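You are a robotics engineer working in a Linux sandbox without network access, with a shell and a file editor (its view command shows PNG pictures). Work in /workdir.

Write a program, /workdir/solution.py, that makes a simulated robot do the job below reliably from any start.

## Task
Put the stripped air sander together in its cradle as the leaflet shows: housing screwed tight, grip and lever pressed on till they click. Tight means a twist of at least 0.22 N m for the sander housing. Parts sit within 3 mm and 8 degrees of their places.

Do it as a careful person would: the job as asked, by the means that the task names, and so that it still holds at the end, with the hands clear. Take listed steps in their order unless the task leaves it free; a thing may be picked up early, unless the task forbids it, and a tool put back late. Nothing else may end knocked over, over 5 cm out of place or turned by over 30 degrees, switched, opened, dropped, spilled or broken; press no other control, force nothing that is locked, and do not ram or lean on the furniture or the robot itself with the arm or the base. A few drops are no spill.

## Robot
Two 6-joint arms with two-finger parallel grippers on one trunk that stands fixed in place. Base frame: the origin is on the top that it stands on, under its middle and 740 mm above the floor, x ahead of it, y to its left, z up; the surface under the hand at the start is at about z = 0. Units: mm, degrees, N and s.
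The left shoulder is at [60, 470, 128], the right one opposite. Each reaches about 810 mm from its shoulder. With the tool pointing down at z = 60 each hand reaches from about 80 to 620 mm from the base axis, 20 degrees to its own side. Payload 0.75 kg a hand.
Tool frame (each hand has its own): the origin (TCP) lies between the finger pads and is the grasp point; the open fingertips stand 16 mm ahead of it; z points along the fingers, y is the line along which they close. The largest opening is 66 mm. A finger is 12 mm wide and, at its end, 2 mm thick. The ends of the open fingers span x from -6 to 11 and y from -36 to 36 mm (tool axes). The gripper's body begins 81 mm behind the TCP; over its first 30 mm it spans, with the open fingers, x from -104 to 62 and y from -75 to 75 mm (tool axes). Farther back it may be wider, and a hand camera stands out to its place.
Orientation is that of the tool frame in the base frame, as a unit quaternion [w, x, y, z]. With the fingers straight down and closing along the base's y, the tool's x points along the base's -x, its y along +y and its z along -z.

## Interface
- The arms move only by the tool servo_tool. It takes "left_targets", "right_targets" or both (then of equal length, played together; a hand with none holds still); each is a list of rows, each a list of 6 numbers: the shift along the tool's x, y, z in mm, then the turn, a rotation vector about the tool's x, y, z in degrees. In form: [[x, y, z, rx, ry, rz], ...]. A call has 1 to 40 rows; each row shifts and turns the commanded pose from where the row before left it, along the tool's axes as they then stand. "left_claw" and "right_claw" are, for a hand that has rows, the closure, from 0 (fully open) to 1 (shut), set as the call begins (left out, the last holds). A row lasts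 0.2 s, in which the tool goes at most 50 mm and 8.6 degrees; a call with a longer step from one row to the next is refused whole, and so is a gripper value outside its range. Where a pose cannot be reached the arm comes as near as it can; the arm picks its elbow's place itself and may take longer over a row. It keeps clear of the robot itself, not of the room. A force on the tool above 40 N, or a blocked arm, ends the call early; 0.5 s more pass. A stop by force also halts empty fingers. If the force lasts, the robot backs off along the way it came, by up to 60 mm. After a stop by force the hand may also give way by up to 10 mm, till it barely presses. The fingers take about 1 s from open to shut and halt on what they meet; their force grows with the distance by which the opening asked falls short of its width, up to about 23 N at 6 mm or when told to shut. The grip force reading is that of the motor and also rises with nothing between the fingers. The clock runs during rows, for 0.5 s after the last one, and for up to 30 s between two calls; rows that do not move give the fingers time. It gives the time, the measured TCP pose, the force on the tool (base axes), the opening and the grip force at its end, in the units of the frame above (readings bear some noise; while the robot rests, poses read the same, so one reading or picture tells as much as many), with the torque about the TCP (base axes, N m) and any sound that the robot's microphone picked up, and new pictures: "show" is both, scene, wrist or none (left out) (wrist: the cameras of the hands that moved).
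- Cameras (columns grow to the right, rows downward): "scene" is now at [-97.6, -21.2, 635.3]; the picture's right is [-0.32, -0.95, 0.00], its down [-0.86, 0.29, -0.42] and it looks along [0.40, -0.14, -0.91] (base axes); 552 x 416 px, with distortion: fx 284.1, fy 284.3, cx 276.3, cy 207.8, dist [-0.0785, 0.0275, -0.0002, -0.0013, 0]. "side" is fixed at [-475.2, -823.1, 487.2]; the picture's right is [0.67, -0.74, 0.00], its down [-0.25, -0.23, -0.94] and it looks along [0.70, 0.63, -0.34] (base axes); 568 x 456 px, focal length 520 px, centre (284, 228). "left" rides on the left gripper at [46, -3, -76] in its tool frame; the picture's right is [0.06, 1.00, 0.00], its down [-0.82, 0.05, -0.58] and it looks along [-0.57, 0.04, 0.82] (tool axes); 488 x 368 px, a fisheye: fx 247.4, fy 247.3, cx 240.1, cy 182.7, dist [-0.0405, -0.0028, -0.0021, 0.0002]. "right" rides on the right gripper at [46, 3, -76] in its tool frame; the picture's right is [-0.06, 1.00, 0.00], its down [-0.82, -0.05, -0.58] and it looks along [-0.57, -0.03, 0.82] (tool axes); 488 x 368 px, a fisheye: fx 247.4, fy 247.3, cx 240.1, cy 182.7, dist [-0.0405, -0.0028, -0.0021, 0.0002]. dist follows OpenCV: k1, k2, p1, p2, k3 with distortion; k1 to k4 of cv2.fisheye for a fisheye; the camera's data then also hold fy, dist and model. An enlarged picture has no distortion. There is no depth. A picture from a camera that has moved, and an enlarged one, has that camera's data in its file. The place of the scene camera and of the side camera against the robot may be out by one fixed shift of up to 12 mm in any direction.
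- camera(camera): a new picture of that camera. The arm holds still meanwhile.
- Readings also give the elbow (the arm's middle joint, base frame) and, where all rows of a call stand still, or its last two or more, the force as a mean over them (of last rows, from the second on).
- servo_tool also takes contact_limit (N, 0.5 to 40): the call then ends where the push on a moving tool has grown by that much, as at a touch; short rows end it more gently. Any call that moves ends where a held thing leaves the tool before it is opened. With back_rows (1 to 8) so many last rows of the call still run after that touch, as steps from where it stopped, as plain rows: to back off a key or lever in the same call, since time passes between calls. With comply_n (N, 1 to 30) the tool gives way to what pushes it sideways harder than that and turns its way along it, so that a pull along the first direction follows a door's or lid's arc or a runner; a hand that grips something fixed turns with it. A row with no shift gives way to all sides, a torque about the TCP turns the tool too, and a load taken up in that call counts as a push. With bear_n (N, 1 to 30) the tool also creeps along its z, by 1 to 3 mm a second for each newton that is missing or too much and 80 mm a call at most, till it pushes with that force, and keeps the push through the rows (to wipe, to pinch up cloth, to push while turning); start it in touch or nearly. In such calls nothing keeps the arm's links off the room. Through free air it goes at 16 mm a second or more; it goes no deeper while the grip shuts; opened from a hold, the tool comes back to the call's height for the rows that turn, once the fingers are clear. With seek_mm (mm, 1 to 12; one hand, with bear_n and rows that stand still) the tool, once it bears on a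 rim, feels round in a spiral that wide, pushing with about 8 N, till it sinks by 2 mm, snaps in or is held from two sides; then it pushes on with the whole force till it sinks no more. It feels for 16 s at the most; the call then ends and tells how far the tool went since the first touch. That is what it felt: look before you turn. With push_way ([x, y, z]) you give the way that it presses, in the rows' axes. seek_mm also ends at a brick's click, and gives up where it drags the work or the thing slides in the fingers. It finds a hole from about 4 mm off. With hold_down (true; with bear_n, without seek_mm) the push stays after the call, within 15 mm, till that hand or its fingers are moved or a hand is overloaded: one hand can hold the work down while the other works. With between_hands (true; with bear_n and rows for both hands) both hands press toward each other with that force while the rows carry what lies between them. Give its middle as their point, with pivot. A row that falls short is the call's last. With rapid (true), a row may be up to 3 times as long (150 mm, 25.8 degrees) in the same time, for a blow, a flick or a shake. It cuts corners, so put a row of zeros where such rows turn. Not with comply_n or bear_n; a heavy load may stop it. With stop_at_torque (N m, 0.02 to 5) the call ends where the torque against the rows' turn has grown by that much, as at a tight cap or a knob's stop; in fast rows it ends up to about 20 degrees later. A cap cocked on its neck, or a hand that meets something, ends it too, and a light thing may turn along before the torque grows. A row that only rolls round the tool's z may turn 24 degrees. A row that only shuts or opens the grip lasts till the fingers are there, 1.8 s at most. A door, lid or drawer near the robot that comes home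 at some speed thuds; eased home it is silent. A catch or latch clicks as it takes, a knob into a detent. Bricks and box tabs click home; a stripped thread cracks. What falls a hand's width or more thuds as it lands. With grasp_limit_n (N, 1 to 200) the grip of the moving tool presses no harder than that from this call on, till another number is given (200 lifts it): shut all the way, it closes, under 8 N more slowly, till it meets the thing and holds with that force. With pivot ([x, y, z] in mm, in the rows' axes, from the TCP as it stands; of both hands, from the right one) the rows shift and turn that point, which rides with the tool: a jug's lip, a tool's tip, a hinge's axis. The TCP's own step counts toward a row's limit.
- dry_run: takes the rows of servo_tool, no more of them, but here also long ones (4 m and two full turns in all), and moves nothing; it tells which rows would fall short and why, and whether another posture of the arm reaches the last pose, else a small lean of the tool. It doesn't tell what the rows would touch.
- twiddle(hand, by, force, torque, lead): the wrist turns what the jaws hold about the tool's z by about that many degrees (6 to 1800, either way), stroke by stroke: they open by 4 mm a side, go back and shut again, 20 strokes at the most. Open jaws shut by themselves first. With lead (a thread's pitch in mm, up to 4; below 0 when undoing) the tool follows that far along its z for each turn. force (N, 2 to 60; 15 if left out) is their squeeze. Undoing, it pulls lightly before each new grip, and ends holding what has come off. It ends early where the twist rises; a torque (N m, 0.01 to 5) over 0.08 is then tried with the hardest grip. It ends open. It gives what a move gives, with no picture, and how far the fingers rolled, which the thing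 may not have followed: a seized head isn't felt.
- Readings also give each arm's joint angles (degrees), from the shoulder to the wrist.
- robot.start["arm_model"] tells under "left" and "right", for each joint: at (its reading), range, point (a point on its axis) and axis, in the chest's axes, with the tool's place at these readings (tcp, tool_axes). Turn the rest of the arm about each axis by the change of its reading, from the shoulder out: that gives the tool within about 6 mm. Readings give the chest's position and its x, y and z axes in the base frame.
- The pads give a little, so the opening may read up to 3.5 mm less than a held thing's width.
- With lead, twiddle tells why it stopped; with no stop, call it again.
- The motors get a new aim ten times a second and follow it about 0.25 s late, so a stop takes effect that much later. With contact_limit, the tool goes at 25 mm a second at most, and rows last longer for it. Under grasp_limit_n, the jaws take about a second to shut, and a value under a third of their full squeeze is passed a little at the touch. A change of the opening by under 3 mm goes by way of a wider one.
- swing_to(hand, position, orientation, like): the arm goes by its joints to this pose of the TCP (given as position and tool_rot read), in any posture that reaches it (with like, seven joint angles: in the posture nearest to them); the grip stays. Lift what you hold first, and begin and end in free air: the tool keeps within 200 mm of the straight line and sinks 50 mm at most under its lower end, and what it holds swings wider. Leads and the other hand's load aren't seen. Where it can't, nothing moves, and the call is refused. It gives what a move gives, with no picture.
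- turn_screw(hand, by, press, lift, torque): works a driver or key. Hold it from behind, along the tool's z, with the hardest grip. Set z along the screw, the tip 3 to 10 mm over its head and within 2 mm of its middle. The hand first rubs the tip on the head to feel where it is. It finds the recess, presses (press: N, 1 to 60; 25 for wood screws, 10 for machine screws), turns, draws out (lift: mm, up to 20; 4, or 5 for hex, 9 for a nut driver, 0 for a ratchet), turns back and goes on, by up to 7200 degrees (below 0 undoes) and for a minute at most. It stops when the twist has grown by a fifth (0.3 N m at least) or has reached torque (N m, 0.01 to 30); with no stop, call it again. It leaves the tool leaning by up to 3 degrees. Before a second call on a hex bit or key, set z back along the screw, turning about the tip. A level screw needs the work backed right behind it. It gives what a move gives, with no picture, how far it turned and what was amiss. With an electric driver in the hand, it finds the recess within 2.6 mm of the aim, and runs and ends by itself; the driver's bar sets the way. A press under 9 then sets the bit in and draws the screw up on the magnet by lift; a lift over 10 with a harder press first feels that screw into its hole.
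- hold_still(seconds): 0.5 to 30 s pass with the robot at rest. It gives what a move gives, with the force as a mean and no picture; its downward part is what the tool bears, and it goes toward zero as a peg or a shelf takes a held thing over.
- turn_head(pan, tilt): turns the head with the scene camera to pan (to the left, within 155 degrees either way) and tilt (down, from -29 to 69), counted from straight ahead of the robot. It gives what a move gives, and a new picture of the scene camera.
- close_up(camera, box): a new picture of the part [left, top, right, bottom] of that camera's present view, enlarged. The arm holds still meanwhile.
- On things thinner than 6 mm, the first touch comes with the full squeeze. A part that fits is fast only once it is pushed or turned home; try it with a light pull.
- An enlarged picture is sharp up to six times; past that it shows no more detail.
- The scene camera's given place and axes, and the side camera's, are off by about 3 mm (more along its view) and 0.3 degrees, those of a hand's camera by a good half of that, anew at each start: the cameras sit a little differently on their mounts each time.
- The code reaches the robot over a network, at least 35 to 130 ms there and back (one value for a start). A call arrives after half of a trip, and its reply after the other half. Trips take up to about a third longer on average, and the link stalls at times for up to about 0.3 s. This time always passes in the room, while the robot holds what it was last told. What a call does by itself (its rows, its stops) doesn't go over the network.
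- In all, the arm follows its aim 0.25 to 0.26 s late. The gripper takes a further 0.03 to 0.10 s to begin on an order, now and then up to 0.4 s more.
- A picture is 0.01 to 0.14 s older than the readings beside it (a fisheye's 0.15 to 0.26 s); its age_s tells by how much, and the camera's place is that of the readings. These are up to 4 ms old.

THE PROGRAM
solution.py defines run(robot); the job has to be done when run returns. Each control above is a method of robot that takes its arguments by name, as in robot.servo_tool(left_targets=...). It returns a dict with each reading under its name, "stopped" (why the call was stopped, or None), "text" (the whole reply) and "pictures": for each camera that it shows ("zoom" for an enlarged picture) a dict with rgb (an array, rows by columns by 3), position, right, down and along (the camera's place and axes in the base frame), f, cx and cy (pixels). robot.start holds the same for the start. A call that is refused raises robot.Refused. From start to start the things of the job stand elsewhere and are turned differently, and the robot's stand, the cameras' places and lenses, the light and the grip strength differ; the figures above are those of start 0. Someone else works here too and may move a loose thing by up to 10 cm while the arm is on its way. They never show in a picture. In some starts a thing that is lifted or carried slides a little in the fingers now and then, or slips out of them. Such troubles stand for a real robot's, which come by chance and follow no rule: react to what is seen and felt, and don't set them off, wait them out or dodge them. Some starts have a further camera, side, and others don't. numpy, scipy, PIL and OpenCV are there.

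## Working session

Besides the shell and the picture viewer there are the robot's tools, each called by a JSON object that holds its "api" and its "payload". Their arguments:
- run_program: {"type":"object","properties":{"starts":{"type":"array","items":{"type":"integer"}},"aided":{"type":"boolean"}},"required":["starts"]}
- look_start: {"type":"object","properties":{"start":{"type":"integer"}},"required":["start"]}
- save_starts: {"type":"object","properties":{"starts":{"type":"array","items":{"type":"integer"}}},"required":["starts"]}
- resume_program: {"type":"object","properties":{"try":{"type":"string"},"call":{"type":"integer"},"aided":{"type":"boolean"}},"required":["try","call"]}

Start 0 reads:
time_s: 0.0
left_position: [396.9, 470.1, 293.8]
left_tool_rot: [-0.009, 0.001, 1.0, 0.0]
left_force: [0.4, 0.7, -0.2]
left_moment: [0.04, 0.01, 0.0]
left_finger_gap: 65.9
left_grasp_force: 0.0
left_joint angles: [0.0, -2.3, 0.0, 80.1, 0.0, 103.3, -0.1]
left_elbow: [107.0, 470.0, 430.1]
right_position: [330.8, -411.6, 301.3]
right_tool_rot: [-0.009, 0.0, 1.0, -0.003]
right_force: [-0.4, -0.4, 0.3]
right_moment: [0.0, 0.02, 0.01]
right_finger_gap: 65.9
right_grasp_force: 0.1
right_joint angles: [12.2, -13.4, 0.0, 90.5, -0.1, 104.0, 12.1]
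right_elbow: [49.0, -472.1, 434.0]
chest position: [0.0, 0.1, 128.1]
chest axes: [[1.0, 0.0, 0.0], [0.0, 1.0, 0.0], [0.0, 0.0, 1.0]]
head pan, tilt: [-18.8, 64.9]
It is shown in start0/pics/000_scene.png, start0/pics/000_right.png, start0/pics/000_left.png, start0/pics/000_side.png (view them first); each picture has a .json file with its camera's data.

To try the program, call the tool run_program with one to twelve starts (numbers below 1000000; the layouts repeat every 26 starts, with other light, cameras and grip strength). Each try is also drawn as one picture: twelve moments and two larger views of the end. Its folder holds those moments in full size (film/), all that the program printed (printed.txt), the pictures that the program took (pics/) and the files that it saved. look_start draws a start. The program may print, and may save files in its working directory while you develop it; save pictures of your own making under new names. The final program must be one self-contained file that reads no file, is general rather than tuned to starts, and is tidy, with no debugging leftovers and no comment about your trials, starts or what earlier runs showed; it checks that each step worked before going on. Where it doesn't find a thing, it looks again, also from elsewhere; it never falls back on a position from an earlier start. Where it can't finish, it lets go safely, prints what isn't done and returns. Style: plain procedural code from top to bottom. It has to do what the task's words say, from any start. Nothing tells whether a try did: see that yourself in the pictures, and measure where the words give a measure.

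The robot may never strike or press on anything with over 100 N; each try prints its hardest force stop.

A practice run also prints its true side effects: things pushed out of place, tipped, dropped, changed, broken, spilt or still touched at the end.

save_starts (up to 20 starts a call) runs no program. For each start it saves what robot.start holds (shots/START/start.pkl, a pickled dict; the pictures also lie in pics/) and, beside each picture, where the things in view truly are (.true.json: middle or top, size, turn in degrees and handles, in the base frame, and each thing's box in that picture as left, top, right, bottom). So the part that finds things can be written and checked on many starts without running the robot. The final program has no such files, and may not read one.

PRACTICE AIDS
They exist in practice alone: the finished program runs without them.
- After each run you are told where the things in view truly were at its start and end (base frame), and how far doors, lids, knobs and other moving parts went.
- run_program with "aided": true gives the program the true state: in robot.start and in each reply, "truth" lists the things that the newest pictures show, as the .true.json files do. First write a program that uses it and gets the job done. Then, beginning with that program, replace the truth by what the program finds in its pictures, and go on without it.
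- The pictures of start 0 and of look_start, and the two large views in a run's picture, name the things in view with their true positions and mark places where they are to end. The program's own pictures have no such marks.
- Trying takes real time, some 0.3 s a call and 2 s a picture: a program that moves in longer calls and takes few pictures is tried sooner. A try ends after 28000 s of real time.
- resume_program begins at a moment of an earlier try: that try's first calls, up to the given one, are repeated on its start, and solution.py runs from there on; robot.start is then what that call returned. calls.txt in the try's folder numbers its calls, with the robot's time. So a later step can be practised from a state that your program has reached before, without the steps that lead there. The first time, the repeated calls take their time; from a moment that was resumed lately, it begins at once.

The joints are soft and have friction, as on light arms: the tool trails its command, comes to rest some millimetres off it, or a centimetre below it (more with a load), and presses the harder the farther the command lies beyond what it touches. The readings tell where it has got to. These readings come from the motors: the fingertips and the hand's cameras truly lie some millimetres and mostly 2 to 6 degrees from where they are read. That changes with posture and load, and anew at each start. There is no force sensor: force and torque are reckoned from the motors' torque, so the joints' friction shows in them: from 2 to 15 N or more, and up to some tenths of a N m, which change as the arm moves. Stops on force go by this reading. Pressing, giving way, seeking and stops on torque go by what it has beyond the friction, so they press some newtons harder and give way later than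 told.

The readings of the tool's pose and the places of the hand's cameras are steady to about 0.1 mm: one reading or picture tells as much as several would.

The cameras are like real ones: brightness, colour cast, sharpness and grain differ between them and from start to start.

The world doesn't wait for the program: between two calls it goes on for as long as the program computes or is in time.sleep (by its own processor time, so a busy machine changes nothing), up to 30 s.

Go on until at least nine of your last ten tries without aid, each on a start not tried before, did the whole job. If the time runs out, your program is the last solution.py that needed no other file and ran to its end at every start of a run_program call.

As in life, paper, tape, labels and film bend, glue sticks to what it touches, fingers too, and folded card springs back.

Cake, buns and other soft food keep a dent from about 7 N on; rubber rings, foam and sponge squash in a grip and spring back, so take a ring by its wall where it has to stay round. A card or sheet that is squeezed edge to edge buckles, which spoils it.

```bash
cd /workdir; ls -laR . | head -50; for f in start0/pics/*.json; do echo $f; cat $f; echo; done; nproc; free -g; python3 -c "import cv2, scipy, numpy; print(cv2.__version__, scipy.__version__, numpy.__version__)"
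```

```text
.:
total 16
drwxr-xr-x  4 agent agent 4096 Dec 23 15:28 .
drwxr-xr-x 22 root  root  4096 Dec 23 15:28 ..
drwxr-xr-x  2 agent agent 4096 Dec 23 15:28 pics
drwxr-xr-x  3 agent agent 4096 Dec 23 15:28 start0

./pics:
total 8
drwxr-xr-x 2 agent agent 4096 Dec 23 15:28 .
drwxr-xr-x 4 agent agent 4096 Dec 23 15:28 ..

./start0:
total 12
drwxr-xr-x 3 agent agent 4096 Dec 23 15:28 .
drwxr-xr-x 4 agent agent 4096 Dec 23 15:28 ..
drwxr-xr-x 2 agent agent 4096 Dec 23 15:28 pics

./start0/pics:
total 1220
drwxr-xr-x 2 agent agent   4096 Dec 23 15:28 .
drwxr-xr-x 3 agent agent   4096 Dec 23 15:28 ..
-rw-r--r-- 1 agent agent    272 Jan  1  1970 000_left.json
-rw-r--r-- 1 agent agent 272557 Jan  1  1970 000_left.png
-rw-r--r-- 1 agent agent    274 Jan  1  1970 000_right.json
-rw-r--r-- 1 agent agent 237263 Jan  1  1970 000_right.png
-rw-r--r-- 1 agent agent    275 Jan  1  1970 000_scene.json
-rw-r--r-- 1 agent agent 329712 Jan  1  1970 000_scene.png
-rw-r--r-- 1 agent agent    196 Jan  1  1970 000_side.json
-rw-r--r-- 1 agent agent 380141 Jan  1  1970 000_side.png
start0/pics/000_left.json
{"position": [351.4, 467.4, 371.2], "right": [-0.0583, 0.9983, 0.0025], "down": [0.8275, 0.047, 0.5596], "along": [0.5584, 0.0348, -0.8288], "f": 247.4, "cx": 240.1, "cy": 182.7, "fy": 247.3, "dist": [-0.0405, -0.0028, -0.0021, 0.0002], "model": "fisheye", "age_s": 0.194}
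start0/pics/000_right.json
{"position": [286.5, -408.4, 377.8], "right": [0.0599, 0.9982, -0.0058], "down": [0.8263, -0.0463, 0.5613], "along": [0.56, -0.0383, -0.8276], "f": 247.4, "cx": 240.1, "cy": 182.7, "fy": 247.3, "dist": [-0.0405, -0.0028, -0.0021, 0.0002], "model": "fisheye", "age_s": 0.221}
start0/pics/000_scene.json
{"position": [-97.6, -21.2, 635.3], "right": [-0.3215, -0.9469, 0.0], "down": [-0.8573, 0.2911, -0.4245], "along": [0.402, -0.1365, -0.9054], "f": 284.1, "cx": 276.3, "cy": 207.8, "fy": 284.3, "dist": [-0.0785, 0.0275, -0.0002, -0.0013, 0], "model": "radial", "age_s": 0.042}
start0/pics/000_side.json
{"position": [-475.2, -823.1, 487.2], "right": [0.6709, -0.7416, 0.0], "down": [-0.249, -0.2253, -0.9419], "along": [0.6985, 0.6319, -0.3358], "f": 520.4, "cx": 284.0, "cy": 228.0, "age_s": 0.027}
2
               total        used        free      shared  buff/cache   available
Mem:               3           0           3           0           0           3
Swap:              0           0           0
4.12.0 1.16.1 2.3.5
```

View /workdir/start0/pics/000_scene.png

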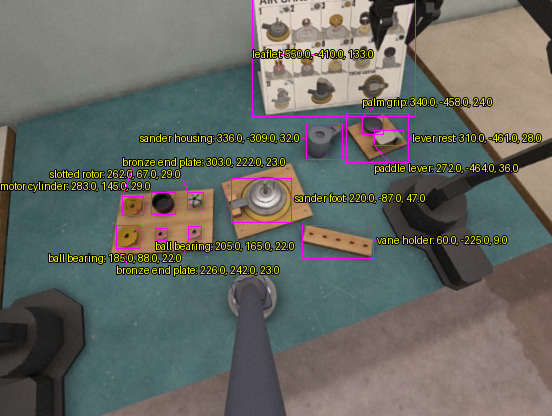

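View /workdir/start0/pics/000_right.png

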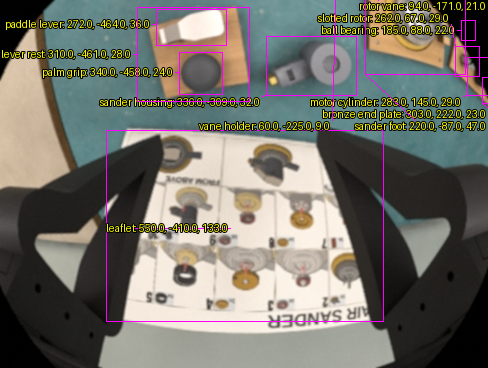

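View /workdir/start0/pics/000_left.png

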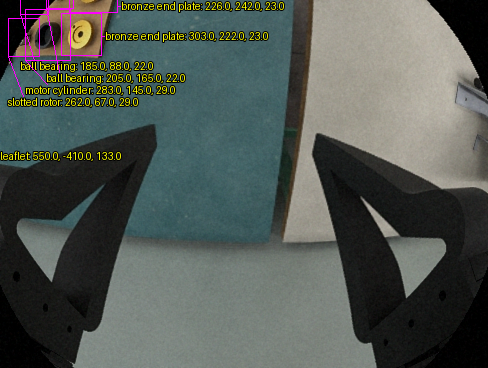

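View /workdir/start0/pics/000_side.png

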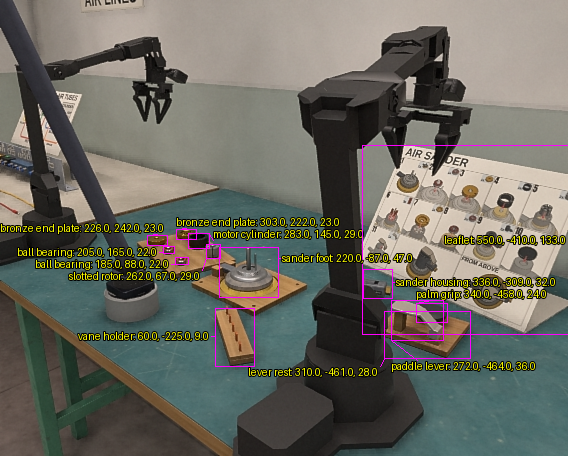

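```bash
cd /workdir; cat > solution.py <<'EOF'
import numpy as np, pickle
from PIL import Image
def run(robot):
    s = robot.start
    print({k: (v if k not in ('pictures',) else list(v)) for k, v in s.items()})
    def cu(cam, box, name):
        r = robot.close_up(camera=cam, box=box)
        p = r['pictures']['zoom']
        print(name, {k: v for k, v in p.items() if k != 'rgb'}, p['rgb'].shape, r['text'][:300])
        Image.fromarray(p['rgb']).save(name + '.png')
    cu('scene', [100, 170, 220, 260], 'tray')
    cu('scene', [220, 160, 320, 240], 'foot')
    cu('scene', [295, 210, 385, 270], 'vanes')
    cu('scene', [300, 100, 415, 170], 'hous')
    r = robot.turn_head(pan=-31, tilt=35)
    Image.fromarray(r['pictures']['scene']['rgb']).save('s2.png')
    cu('scene', [200, 100, 380, 280], 'leaf')
    cu('side', [360, 140, 568, 330], 'leaf_side')
EOF
```

```text
(no output)
```

{"api": "run_program", "payload": {"starts": [0], "aided": true}}

```text
start 0: the program ran to its end; ended at 3 s after 7 calls; force stops 0; side effects: none; picture: runs/001_start0/film.png
truly, at the start (base frame, mm): ball bearing middle [185.0, 88.0, 22.0], turned -105.0 degrees; ball bearing middle [205.0, 165.0, 22.0], turned -105.0 degrees; bronze end plate middle [226.0, 242.0, 23.0], turned -75.0 degrees; motor cylinder middle [283.0, 145.0, 29.0], turned -80.0 degrees; slotted rotor middle [262.0, 67.0, 29.0], turned -95.0 degrees; bronze end plate middle [303.0, 222.0, 23.0], turned -145.0 degrees; rotor vane middle [94.0, -171.0, 21.0], turned -122.0 degrees; sander housing middle [336.0, -309.0, 32.0], turned -68.0 degrees; palm grip middle [340.0, -458.0, 24.0], turned -84.0 degrees; paddle lever middle [272.0, -464.0, 36.0], turned -84.0 degrees; lever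 rest middle [310.0, -461.0, 28.0], turned -84.0 degrees; leaflet middle [550.0, -410.0, 133.0], turned -100.0 degrees; sander foot middle [220.0, -87.0, 47.0], turned -90.0 degrees; vane holder middle [60.0, -225.0, 9.0], turned -122.0 degrees
truly, at the end (base frame, mm): ball bearing middle [185.0, 88.0, 22.0], turned -105.0 degrees; ball bearing middle [205.0, 165.0, 22.0], turned -105.0 degrees; bronze end plate middle [226.0, 242.0, 23.0], turned -75.0 degrees; motor cylinder middle [283.0, 145.0, 29.0], turned -80.0 degrees; slotted rotor middle [262.0, 67.0, 29.0], turned -95.0 degrees; bronze end plate middle [303.0, 222.0, 23.0], turned -145.0 degrees; rotor vane middle [94.0, -171.0, 21.0], turned -122.0 degrees; rotor vane middle [60.0, -225.0, 21.0], turned -122.0 degrees; rotor vane middle [43.0, -252.0, 21.0], turned -122.0 degrees; rotor vane middle [26.0, -279.0, 21.0], turned -122.0 degrees; sander housing middle [336.0, -309.0, 32.0], turned -68.0 degrees; palm grip middle [340.0, -458.0, 24.0], turned -84.0 degrees; paddle lever middle [272.0, -464.0, 36.0], turned -84.0 degrees; lever rest middle [310.0, -461.0, 28.0], turned -84.0 degrees; leaflet middle [550.0, -410.0, 133.0], turned -100.0 degrees; sander foot middle [220.0, -87.0, 47.0], turned -90.0 degrees
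{'at': [12.19, -13.43, 0.0, 90.49, -0.09, 104.0, 12.13], 'range': [[-175.0, 175.0], [-104.0, 70.0], [0.0, 0.0], [2.0, 178.0], [-175.0, 175.0], [-105.0, 126.0], [-175.0, 175.0]], 'point': [[60.0, -470.0, -48.0], [60.0, -470.0, 0.0], [60.0, -470.0, 0.0], [48.5, -472.5, 305.7], [239.0, -431.3, 350.5], [334.3, -410.7, 372.9], [332.4, -411.3, 268.1]], 'axis': [[0.0, 0.0, 1.0], [-0.2112, 0.9774, 0.0], [0.0, 0.0, 0.0], [-0.2112, 0.9774, 0.0], [0.9526, 0.2058, 0.224], [-0.2108, 0.9775, -0.0015], [-0.0177, -0.0054, -0.9998]], 'slides': [False, False, False, False, False, False, False], 'tcp': [330.8, -411.8, 173.1], 'tool_axes': [[-0.9999, 0.0001, 0.0169], [0.0, 1.0, -0.0054], [-0.0169, -0.0054, -0.9998]]}}}
tray {'position': array([-97.6, -21.2, 635.3]), 'right': array([-0.3215, -0.9469,  0.    ]), 'down': array([-0.8573,  0.2911, -0.4245]), 'along': array([ 0.402 , -0.1365, -0.9054]), 'f': 1257.2, 'cx': 801.6, 'cy': 175.5, 'age_s': 0.023} (417, 552, 3) 4.43 times; it has an f, cx and cy of its own
foot {'position': array([-97.6, -21.2, 635.3]), 'right': array([-0.3215, -0.9469,  0.    ]), 'down': array([-0.8573,  0.2911, -0.4245]), 'along': array([ 0.402 , -0.1365, -0.9054]), 'f': 1476.2, 'cx': 308.6, 'cy': 249.3, 'age_s': 0.043} (417, 552, 3) 5.20 times; it has an f, cx and cy of its own
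vanes {'position': array([-97.6, -21.2, 635.3]), 'right': array([-0.3215, -0.9469,  0.    ]), 'down': array([-0.8573,  0.2911, -0.4245]), 'along': array([ 0.402 , -0.1365, -0.9054]), 'f': 1707.7, 'cx': -112.5, 'cy': 12.0, 'age_s': 0.03} (417, 552, 3) 6.01 times; it has an f, cx and cy of its own
hous {'position': array([-97.6, -21.2, 635.3]), 'right': array([-0.3215, -0.9469,  0.    ]), 'down': array([-0.8573,  0.2911, -0.4245]), 'along': array([ 0.402 , -0.1365, -0.9054]), 'f': 1316.2, 'cx': -110.3, 'cy': 552.9, 'age_s': 0.027} (417, 552, 3) 4.63 times; it has an f, cx and cy of its own
leaf {'position': array([-76.2, -50.4, 678.9]), 'right': array([-0.5154, -0.8569,  0.    ]), 'down': array([-0.4922,  0.2961, -0.8186]), 'along': array([ 0.7015, -0.4219, -0.5744]), 'f': 646.5, 'cx': 243.2, 'cy': 250.2, 'age_s': 0.035} (417, 552, 3) 2.28 times; it has an f, cx and cy of its own
leaf_side {'position': array([-475.2, -823.1,  487.2]), 'right': array([ 0.6709, -0.7416,  0.    ]), 'down': array([-0.249 , -0.2253, -0.9419]), 'along': array([ 0.6985,  0.6319, -0.3358]), 'f': 1248.9, 'cx': -113.6, 'cy': 211.2, 'age_s': 0.029} (456, 568, 3) 2.40 times; it has an f, cx and cy of its own
```

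{"api": "save_starts", "payload": {"starts": [0,1,2,3,4,5,6,7,8,9,10,11,12]}}

```text
shots/0: start.pkl, pics/000_scene.true.json, pics/000_right.true.json, pics/000_left.true.json, pics/000_side.true.json
shots/1: start.pkl, pics/000_scene.true.json, pics/000_right.true.json, pics/000_left.true.json, pics/000_side.true.json
shots/2: start.pkl, pics/000_scene.true.json, pics/000_right.true.json, pics/000_left.true.json, pics/000_side.true.json
shots/3: start.pkl, pics/000_scene.true.json, pics/000_right.true.json, pics/000_left.true.json, pics/000_side.true.json
shots/4: start.pkl, pics/000_scene.true.json, pics/000_right.true.json, pics/000_left.true.json, pics/000_side.true.json
shots/5: start.pkl, pics/000_scene.true.json, pics/000_right.true.json, pics/000_left.true.json, pics/000_side.true.json
shots/6: start.pkl, pics/000_scene.true.json, pics/000_right.true.json, pics/000_left.true.json, pics/000_side.true.json
shots/7: start.pkl, pics/000_scene.true.json, pics/000_right.true.json, pics/000_left.true.json, pics/000_side.true.json
shots/8: start.pkl, pics/000_scene.true.json, pics/000_right.true.json, pics/000_left.true.json, pics/000_side.true.json
shots/9: start.pkl, pics/000_scene.true.json, pics/000_right.true.json, pics/000_left.true.json, pics/000_side.true.json
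shots/10: start.pkl, pics/000_scene.true.json, pics/000_right.true.json, pics/000_left.true.json, pics/000_side.true.json
shots/11: start.pkl, pics/000_scene.true.json, pics/000_right.true.json, pics/000_left.true.json, pics/000_side.true.json
shots/12: start.pkl, pics/000_scene.true.json, pics/000_right.true.json, pics/000_left.true.json, pics/000_side.true.json
```

```bash
cd /workdir; ls -R runs/001_start0 | head -60; cat runs/001_start0/printed.txt | cut -c1-6000 | head -5; cat runs/001_start0/calls.txt; cat shots/0/pics/000_scene.true.json
```

```text
runs/001_start0:
calls.txt
film
film.png
foot.png
hous.png
leaf.png
leaf_side.png
pics
printed.txt
s2.png
solution.py
tray.png
vanes.png

runs/001_start0/film:
00_0s.png
01_0s.png
02_0s.png
03_2s.png
04_2s.png
05_2s.png
06_2s.png
07_2s.png
08_2s.png
09_3s.png
10_3s.png
11_3s.png

runs/001_start0/pics:
000_left.json
000_left.png
000_right.json
000_right.png
000_scene.json
000_scene.png
000_side.json
000_side.png
001_zoom.json
001_zoom.png
002_zoom.json
002_zoom.png
003_zoom.json
003_zoom.png
004_zoom.json
004_zoom.png
005_scene.json
005_scene.png
006_zoom.json
006_zoom.png
007_zoom.json
007_zoom.png
{'stopped': None, 'text': 'time_s: 0.0\nleft_position: [396.9, 470.1, 293.8]\nleft_tool_rot: [-0.009, 0.001, 1.0, 0.0]\nleft_force: [0.4, 0.7, -0.2]\nleft_moment: [0.04, 0.01, 0.0]\nleft_finger_gap: 65.9\nleft_grasp_force: 0.0\nleft_joint angles: [0.0, -2.3, 0.0, 80.1, 0.0, 103.3, -0.1]\nleft_elbow: [107.0, 470.0, 430.1]\nright_position: [330.8, -411.6, 301.3]\nright_tool_rot: [-0.009, 0.0, 1.0, -0.003]\nright_force: [-0.4, -0.4, 0.3]\nright_moment: [0.0, 0.02, 0.01]\nright_finger_gap: 65.9\nright_grasp_force: 0.1\nright_joint angles: [12.2, -13.4, 0.0, 90.5, -0.1, 104.0, 12.1]\nright_elbow: [49.0, -472.1, 434.0]\nchest position: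 [0.0, 0.1, 128.1]\nchest axes: [[1.0, 0.0, 0.0], [0.0, 1.0, 0.0], [0.0, 0.0, 1.0]]\nhead pan, tilt: [-18.8, 64.9]', 'time_s': 0.0, 'left_position': [396.9, 470.1, 293.8], 'left_tool_rot': [-0.009, 0.001, 1.0, 0.0], 'left_force': [0.4, 0.7, -0.2], 'left_moment': [0.04, 0.01, 0.0], 'left_finger_gap': 65.9, 'left_grasp_force': 0.0, 'left_joint angles': [0.0, -2.3, 0.0, 80.1, 0.0, 103.3, -0.1], 'left_elbow': [107.0, 470.0, 430.1], 'right_position': [330.8, -411.6, 301.3], 'right_tool_rot': [-0.009, 0.0, 1.0, -0.003], 'right_force': [-0.4, -0.4, 0.3], 'right_moment': [0.0, 0.02, 0.01], 'right_finger_gap': 65.9, 'right_grasp_force': 0.1, 'right_joint angles': [12.2, -13.4, 0.0, 90.5, -0.1, 104.0, 12.1], 'right_elbow': [49.0, -472.1, 434.0], 'chest position': [0.0, 0.1, 128.1], 'chest axes': [[1.0, 0.0, 0.0], [0.0, 1.0, 0.0], [0.0, 0.0, 1.0]], 'head pan, tilt': [-18.8, 64.9], 'truth': [{'name': 'ball bearing', 'centre': [185.0, 88.0, 22.0], 'size': [28.0, 28.0, 8.0], 'yaw': -105.0, 'tilt': 0, 'foot_top_z': [18.0, 26.0]}, {'name': 'ball bearing', 'centre': [205.0, 165.0, 22.0], 'size': [28.0, 28.0, 8.0], 'yaw': -105.0, 'tilt': 0, 'foot_top_z': [18.0, 26.0]}, {'name': 'bronze end plate', 'centre': [226.0, 242.0, 23.0], 'size': [50.0, 50.0, 9.0], 'yaw': -75.0, 'tilt': 180, 'foot_top_z': [18.0, 27.0]}, {'name': 'motor cylinder', 'centre': [283.0, 145.0, 29.0], 'size': [50.0, 50.0, 22.0], 'yaw': -80.0, 'tilt': 0, 'foot_top_z': [18.0, 40.0]}, {'name': 'slotted rotor', 'centre': [262.0, 67.0, 29.0], 'size': [32.0, 32.0, 22.0], 'yaw': -95.0, 'tilt': 0, 'foot_top_z': [18.0, 40.0]}, {'name': 'bronze end plate', 'centre': [303.0, 222.0, 23.0], 'size': [50.0, 50.0, 9.0], 'yaw': -145.0, 'tilt': 0, 'foot_top_z': [18.0, 27.0]}, {'name': 'rotor vane', 'centre': [94.0, -171.0, 21.0], 'size': [9.0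, 3.0, 21.0], 'yaw': -122.0, 'tilt': 0, 'foot_top_z': [10.0, 31.0]}, {'name': 'sander housing', 'centre': [336.0, -309.0, 32.0], 'size': [116.0, 60.0, 64.0], 'yaw': -68.0, 'tilt': 0, 'foot_top_z': [0.0, 64.0]}, {'name': 'palm grip', 'centre': [340.0, -458.0, 24.0], 'size': [58.0, 58.0, 19.0], 'yaw': -84.0, 'tilt': 0, 'foot_top_z': [14.0, 33.0]}, {'name': 'paddle lever', 'centre': [272.0, -464.0, 36.0], 'size': [88.0, 38.0, 48.0], 'yaw': -84.0, 'tilt': 0, 'foot_top_z': [13.0, 60.0]}, {'name': 'lever rest', 'centre': [310.0, -461.0, 28.0], 'size': [130.0, 120.0, 55.0], 'yaw': -84.0, 'tilt': 0, 'foot_top_z': [0.0, 55.0]}, {'name': 'leaflet', 'centre': [550.0, -410.0, 133.0], 'size': [420.0, 193.0, 265.0], 'yaw': -100.0, 'tilt': 0, 'foot_top_z': [0.0, 265.0]}, {'name': 'sander foot', 'centre': [220.0, -87.0, 47.0], 'size': [151.0, 126.0, 94.0], 'yaw': -90.0, 'tilt': 0, 'foot_top_z': [0.0, 94.0]}, {'name': 'vane holder', 'centre': [60.0, -225.0, 9.0], 'size': [160.0, 40.0, 17.0], 'yaw': -122.0, 'tilt': 0, 'foot_top_z': [0.0, 17.0]}], 'pictures': ['scene', 'right', 'left', 'side'], 'arm_model': {'left': {'at': [0.03, -2.33, 0.0, 80.15, -0.04, 103.3, -0.1], 'range': [[-175.0, 175.0], [-104.0, 70.0], [0.0, 0.0], [2.0, 178.0], [-175.0, 175.0], [-105.0, 126.0], [-175.0, 175.0]], 'point': [[60.0, 470.0, -48.0], [60.0, 470.0, 0.0], [60.0, 470.0, 0.0], [107.3, 470.0, 302.2], [302.8, 469.9, 344.4], [400.6, 469.8, 365.5], [398.5, 469.9, 260.8]], 'axis': [[0.0, 0.0, -1.0], [0.0005, 1.0, 0.0], [0.0, 0.0, 0.0], [0.0005, 1.0, 0.0], [-0.9775, 0.0005, -0.2109], [0.0004, 1.0, 0.0007], [0.0196, -0.0007, 0.9998]], 'slides': [False, False, False, False, False, False, False], 'tcp': [396.7, 470.0, 165.8], 'tool_axes': [[-0.9998, 0.0012, 0.0188], [0.0013, 1.0, 0.0007], [-0.0188, 0.0007, -0.9998]]},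 'right': {'at': [12.19, -13.43, 0.0, 90.49, -0.09, 104.0, 12.13], 'range': [[-175.0, 175.0], [-104.0, 70.0], [0.0, 0.0], [2.0, 178.0], [-175.0, 175.0], [-105.0, 126.0], [-175.0, 175.0]], 'point': [[60.0, -470.0, -48.0], [60.0, -470.0, 0.0], [60.0, -470.0, 0.0], [48.5, -472.5, 305.7], [239.0, -431.3, 350.5], [334.3, -410.7, 372.9], [332.4, -411.3, 268.1]], 'axis': [[0.0, 0.0, 1.0], [-0.2112, 0.9774, 0.0], [0.0, 0.0, 0.0], [-0.2112, 0.9774, 0.0], [0.9526, 0.2058, 0.224], [-0.2108, 0.9775, -0.0015], [-0.0177, -0.0054, -0.9998]], 'slides': [False, False, False, False, False, False, False], 'tcp': [330.8, -411.8, 173.1], 'tool_axes': [[-0.9999, 0.0001, 0.0169], [0.0, 1.0, -0.0054], [-0.0169, -0.0054, -0.9998]]}}}
tray {'position': array([-97.6, -21.2, 635.3]), 'right': array([-0.3215, -0.9469,  0.    ]), 'down': array([-0.8573,  0.2911, -0.4245]), 'along': array([ 0.402 , -0.1365, -0.9054]), 'f': 1257.2, 'cx': 801.6, 'cy': 175.5, 'age_s': 0.023} (417, 552, 3) 4.43 times; it has an f, cx and cy of its own
foot {'position': array([-97.6, -21.2, 635.3]), 'right': array([-0.3215, -0.9469,  0.    ]), 'down': array([-0.8573,  0.2911, -0.4245]), 'along': array([ 0.402 , -0.1365, -0.9054]), 'f': 1476.2, 'cx': 308.6, 'cy': 249.3, 'age_s': 0.043} (417, 552, 3) 5.20 times; it has an f, cx and cy of its own
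vanes {'position': array([-97.6, -21.2, 635.3]), 'right': array([-0.3215, -0.9469,  0.    ]), 'down': array([-0.8573,  0.2911, -0.4245]), 'along': array([ 0.402 , -0.1365, -0.9054]), 'f': 1707.7, 'cx': -112.5, 'cy': 12.0, 'age_s': 0.03} (417, 552, 3) 6.01 times; it has an f, cx and cy of its own
hous {'position': array([-97.6, -21.2, 635.3]), 'right': array([-0.3215, -0.9469,  0.    ]), 'down': array([-0.8573,  0.2911, -0.4245]), 'along': array([ 0.402 , -0.1365, -0.9054]), 'f': 1316.2, 'cx': -110.3, 'cy': 552.9, 'age_s': 0.027} (417, 552, 3) 4.63 times; it has an f, cx and cy of its own
1 0.1 s close_up
2 0.3 s close_up
3 0.5 s close_up
4 0.8 s close_up
5 2.3 s turn_head
6 2.5 s close_up
7 2.7 s close_up
{"time_s": 0.0, "things": [{"name": "ball bearing", "centre": [185.0, 88.0, 22.0], "size": [28.0, 28.0, 8.0], "yaw": -105.0, "tilt": 0, "foot_top_z": [18.0, 26.0], "box": [188, 226, 201, 239]}, {"name": "ball bearing", "centre": [205.0, 165.0, 22.0], "size": [28.0, 28.0, 8.0], "yaw": -105.0, "tilt": 0, "foot_top_z": [18.0, 26.0], "box": [155, 228, 167, 240]}, {"name": "bronze end plate", "centre": [226.0, 242.0, 23.0], "size": [50.0, 50.0, 9.0], "yaw": -75.0, "tilt": 180, "foot_top_z": [18.0, 27.0], "box": [116, 225, 139, 248]}, {"name": "motor cylinder", "centre": [283.0, 145.0, 29.0], "size": [50.0, 50.0, 22.0], "yaw": -80.0, "tilt": 0, "foot_top_z": [18.0, 40.0], "box": [151, 192, 175, 214]}, {"name": "slotted rotor", "centre": [262.0, 67.0, 29.0], "size": [32.0, 32.0, 22.0], "yaw": -95.0, "tilt": 0, "foot_top_z": [18.0, 40.0], "box": [187, 192, 203, 209]}, {"name": "bronze end plate", "centre": [303.0, 222.0, 23.0], "size": [50.0, 50.0, 9.0], "yaw": -145.0, "tilt": 0, "foot_top_z": [18.0, 27.0], "box": [122, 196, 143, 215]}, {"name": "rotor vane", "centre": [94.0, -171.0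, 21.0], "size": [9.0, 3.0, 21.0], "yaw": -122.0, "tilt": 0, "foot_top_z": [10.0, 31.0]}, {"name": "sander housing", "centre": [336.0, -309.0, 32.0], "size": [116.0, 60.0, 64.0], "yaw": -68.0, "tilt": 0, "foot_top_z": [0.0, 64.0], "box": [306, 123, 342, 159]}, {"name": "palm grip", "centre": [340.0, -458.0, 24.0], "size": [58.0, 58.0, 19.0], "yaw": -84.0, "tilt": 0, "foot_top_z": [14.0, 33.0], "box": [362, 116, 383, 134]}, {"name": "paddle lever", "centre": [272.0, -464.0, 36.0], "size": [88.0, 38.0, 48.0], "yaw": -84.0, "tilt": 0, "foot_top_z": [13.0, 60.0], "box": [374, 130, 403, 145]}, {"name": "lever rest", "centre": [310.0, -461.0, 28.0], "size": [130.0, 120.0, 55.0], "yaw": -84.0, "tilt": 0, "foot_top_z": [0.0, 55.0], "box": [346, 113, 408, 162]}, {"name": "leaflet", "centre": [550.0, -410.0, 133.0], "size": [420.0, 193.0, 265.0], "yaw": -100.0, "tilt": 0, "foot_top_z": [0.0, 265.0], "box": [252, -8, 415, 116]}, {"name": "sander foot", "centre": [220.0, -87.0, 47.0], "size": [151.0, 126.0, 94.0], "yaw": -90.0, "tilt": 0, "foot_top_z": [0.0, 94.0], "box": [231, 178, 291, 222]}, {"name": "vane holder", "centre": [60.0, -225.0, 9.0], "size": [160.0, 40.0, 17.0], "yaw": -122.0, "tilt": 0, "foot_top_z": [0.0, 17.0], "box": [302, 225, 373, 258]}]}
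```

View /workdir/runs/001_start0/film.png

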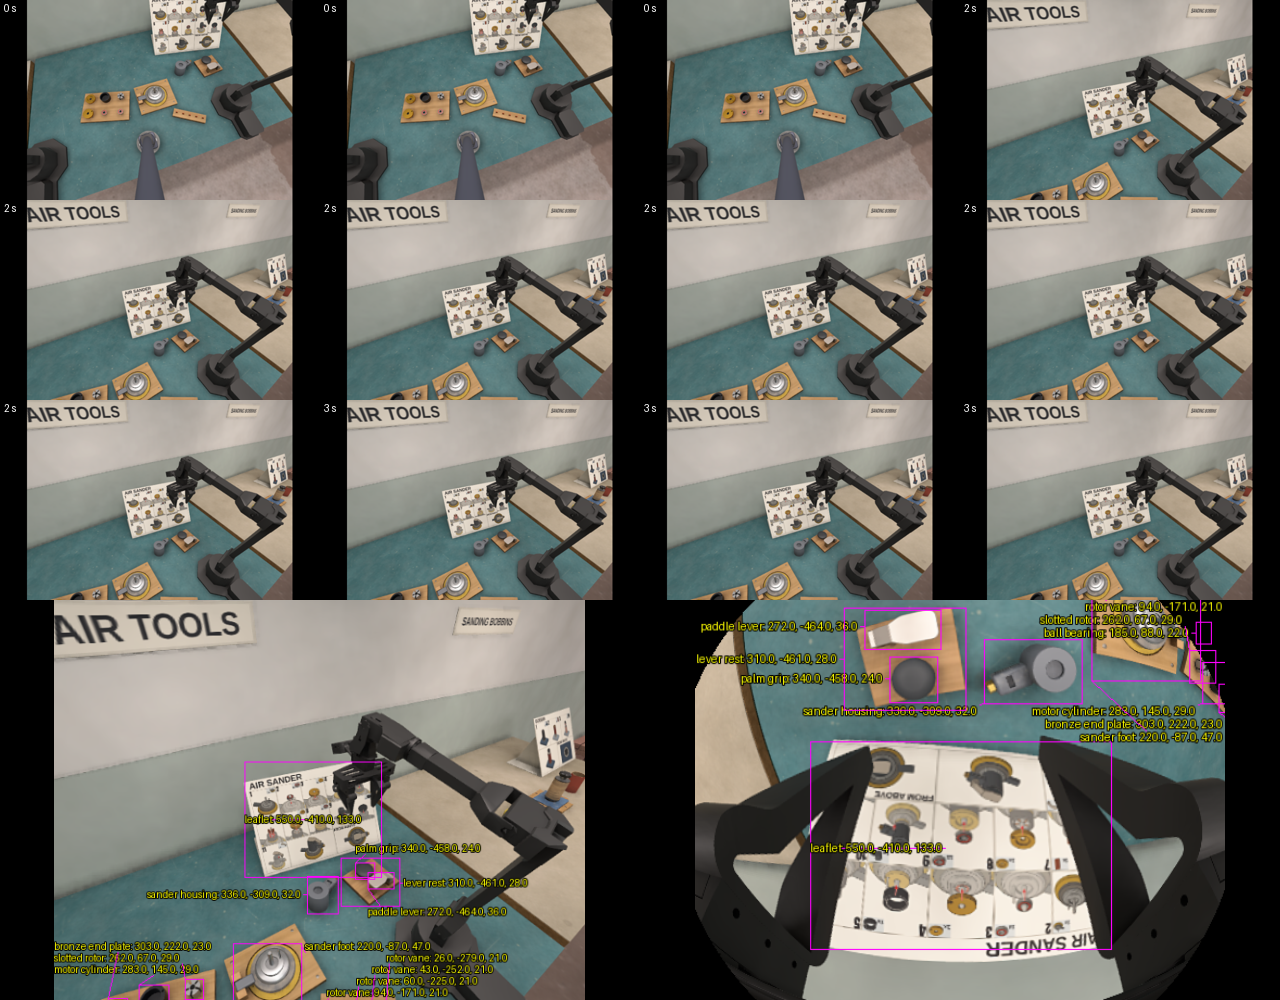

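```bash
cd /workdir; mkdir -p tmp; cat > mont.py <<'EOF'
import sys
from PIL import Image
def mont(files, out, cols=2, scale=1.0):
    ims=[Image.open(f).convert('RGB') if isinstance(f,str) else Image.fromarray(f) for f in files]
    ims=[i.resize((int(i.width*scale),int(i.height*scale)),Image.LANCZOS) for i in ims]
    w=max(i.width for i in ims); h=max(i.height for i in ims)
    rows=(len(ims)+cols-1)//cols
    M=Image.new('RGB',(w*cols,h*rows))
    for k,i in enumerate(ims): M.paste(i,((k%cols)*w,(k//cols)*h))
    M.save(out)
if __name__=='__main__':
    mont(sys.argv[4:], sys.argv[1], int(sys.argv[2]), float(sys.argv[3]))
EOF
cd runs/001_start0; python3 ../../mont.py ../../tmp/a.png 2 1.3 tray.png foot.png vanes.png hous.png;  python3 ../../mont.py ../../tmp/b.png 2 1.3 leaf.png leaf_side.png
```

```text
(no output)
```

View /workdir/tmp/a.png

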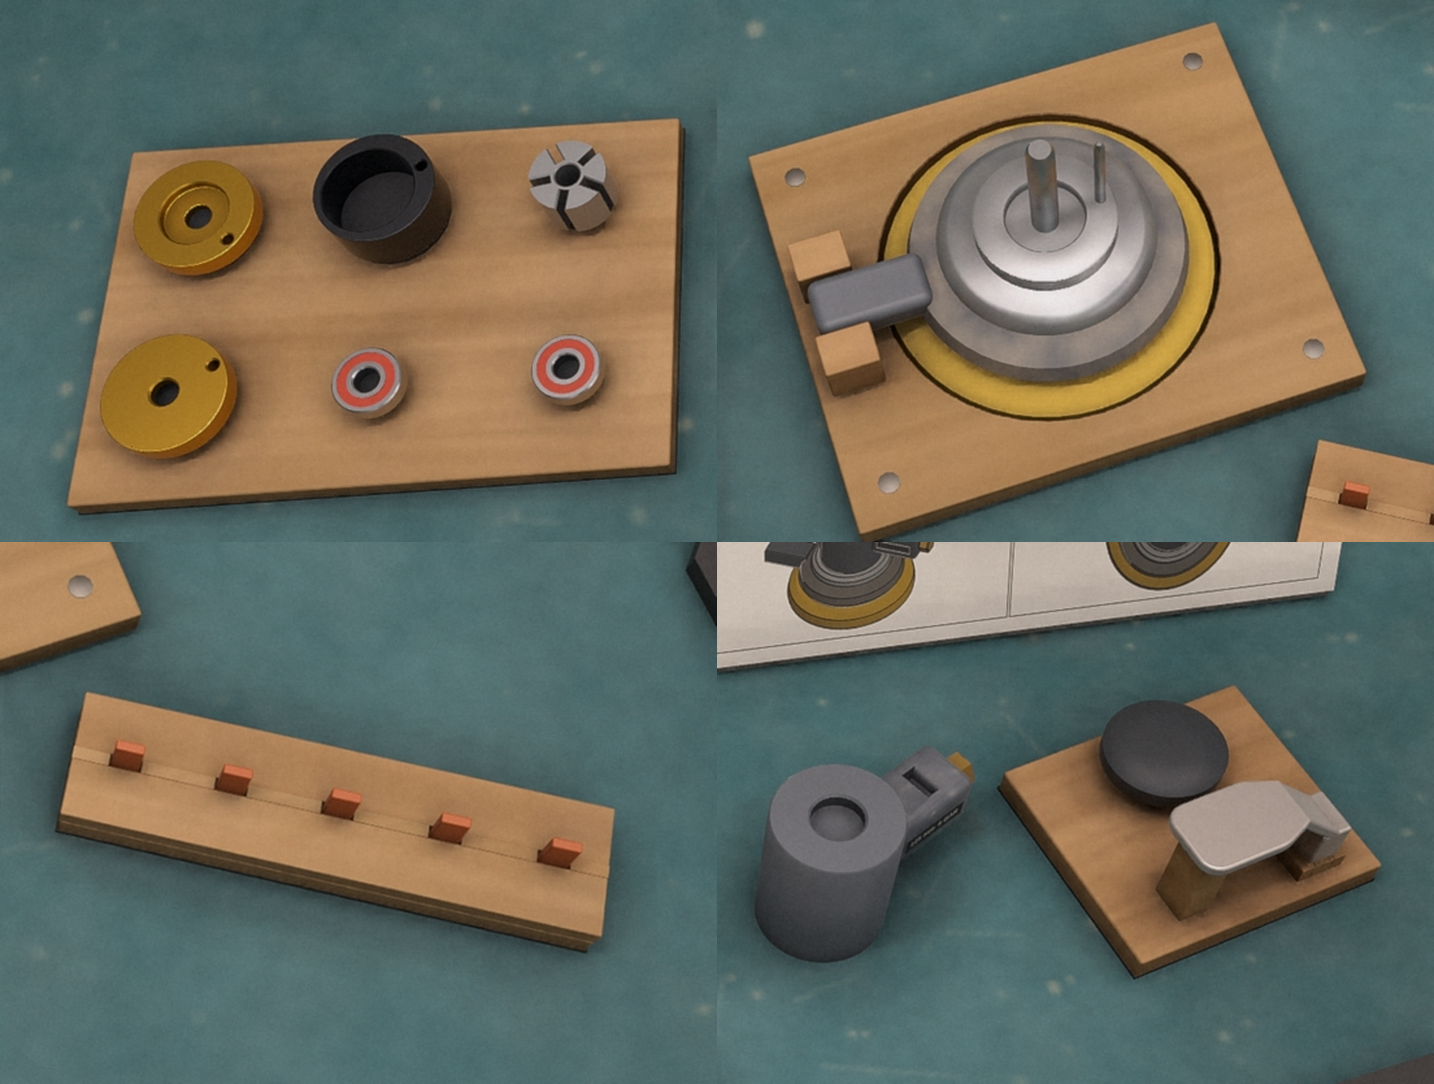

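View /workdir/tmp/b.png

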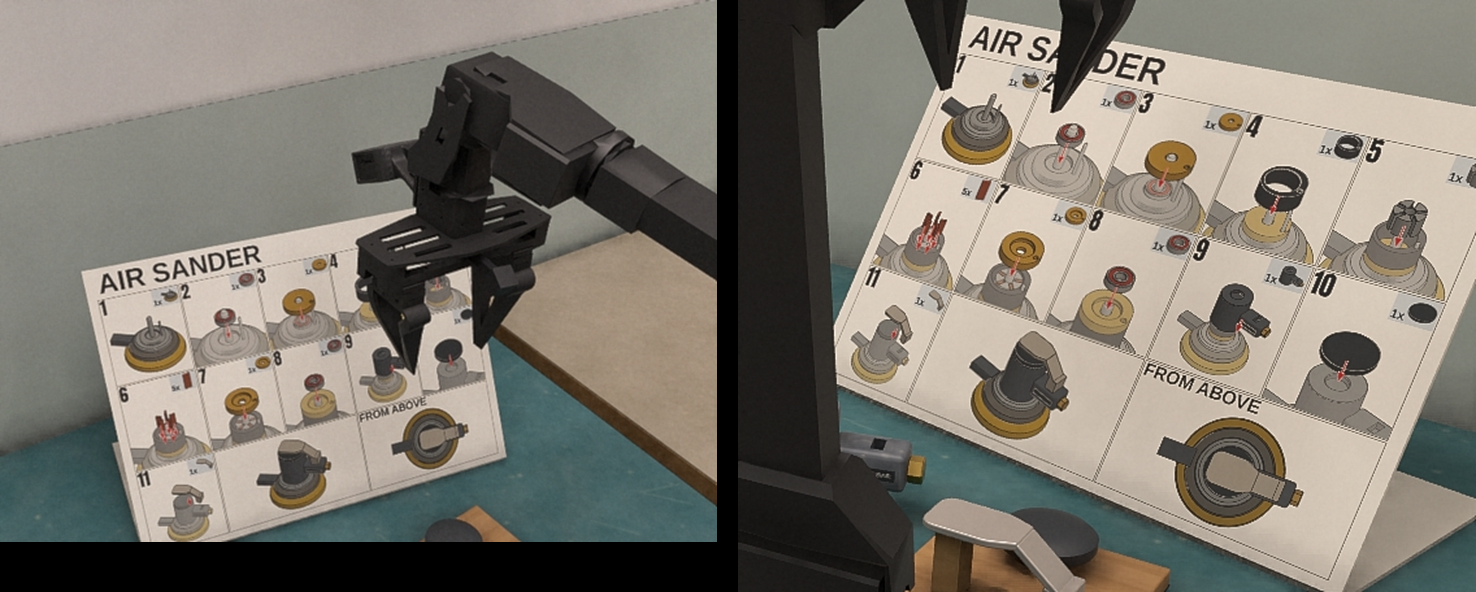

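```bash
cd /workdir; ls shots/1 shots/1/pics; python3 mont.py tmp/a.png 3 1.0 shots/{1,2,3,4,5,6,7,8,9}/pics/000_scene.png
```

```text
shots/1:
pics
start.pkl

shots/1/pics:
000_left.json
000_left.png
000_left.true.json
000_right.json
000_right.png
000_right.true.json
000_scene.json
000_scene.png
000_scene.true.json
000_side.json
000_side.png
000_side.true.json
```

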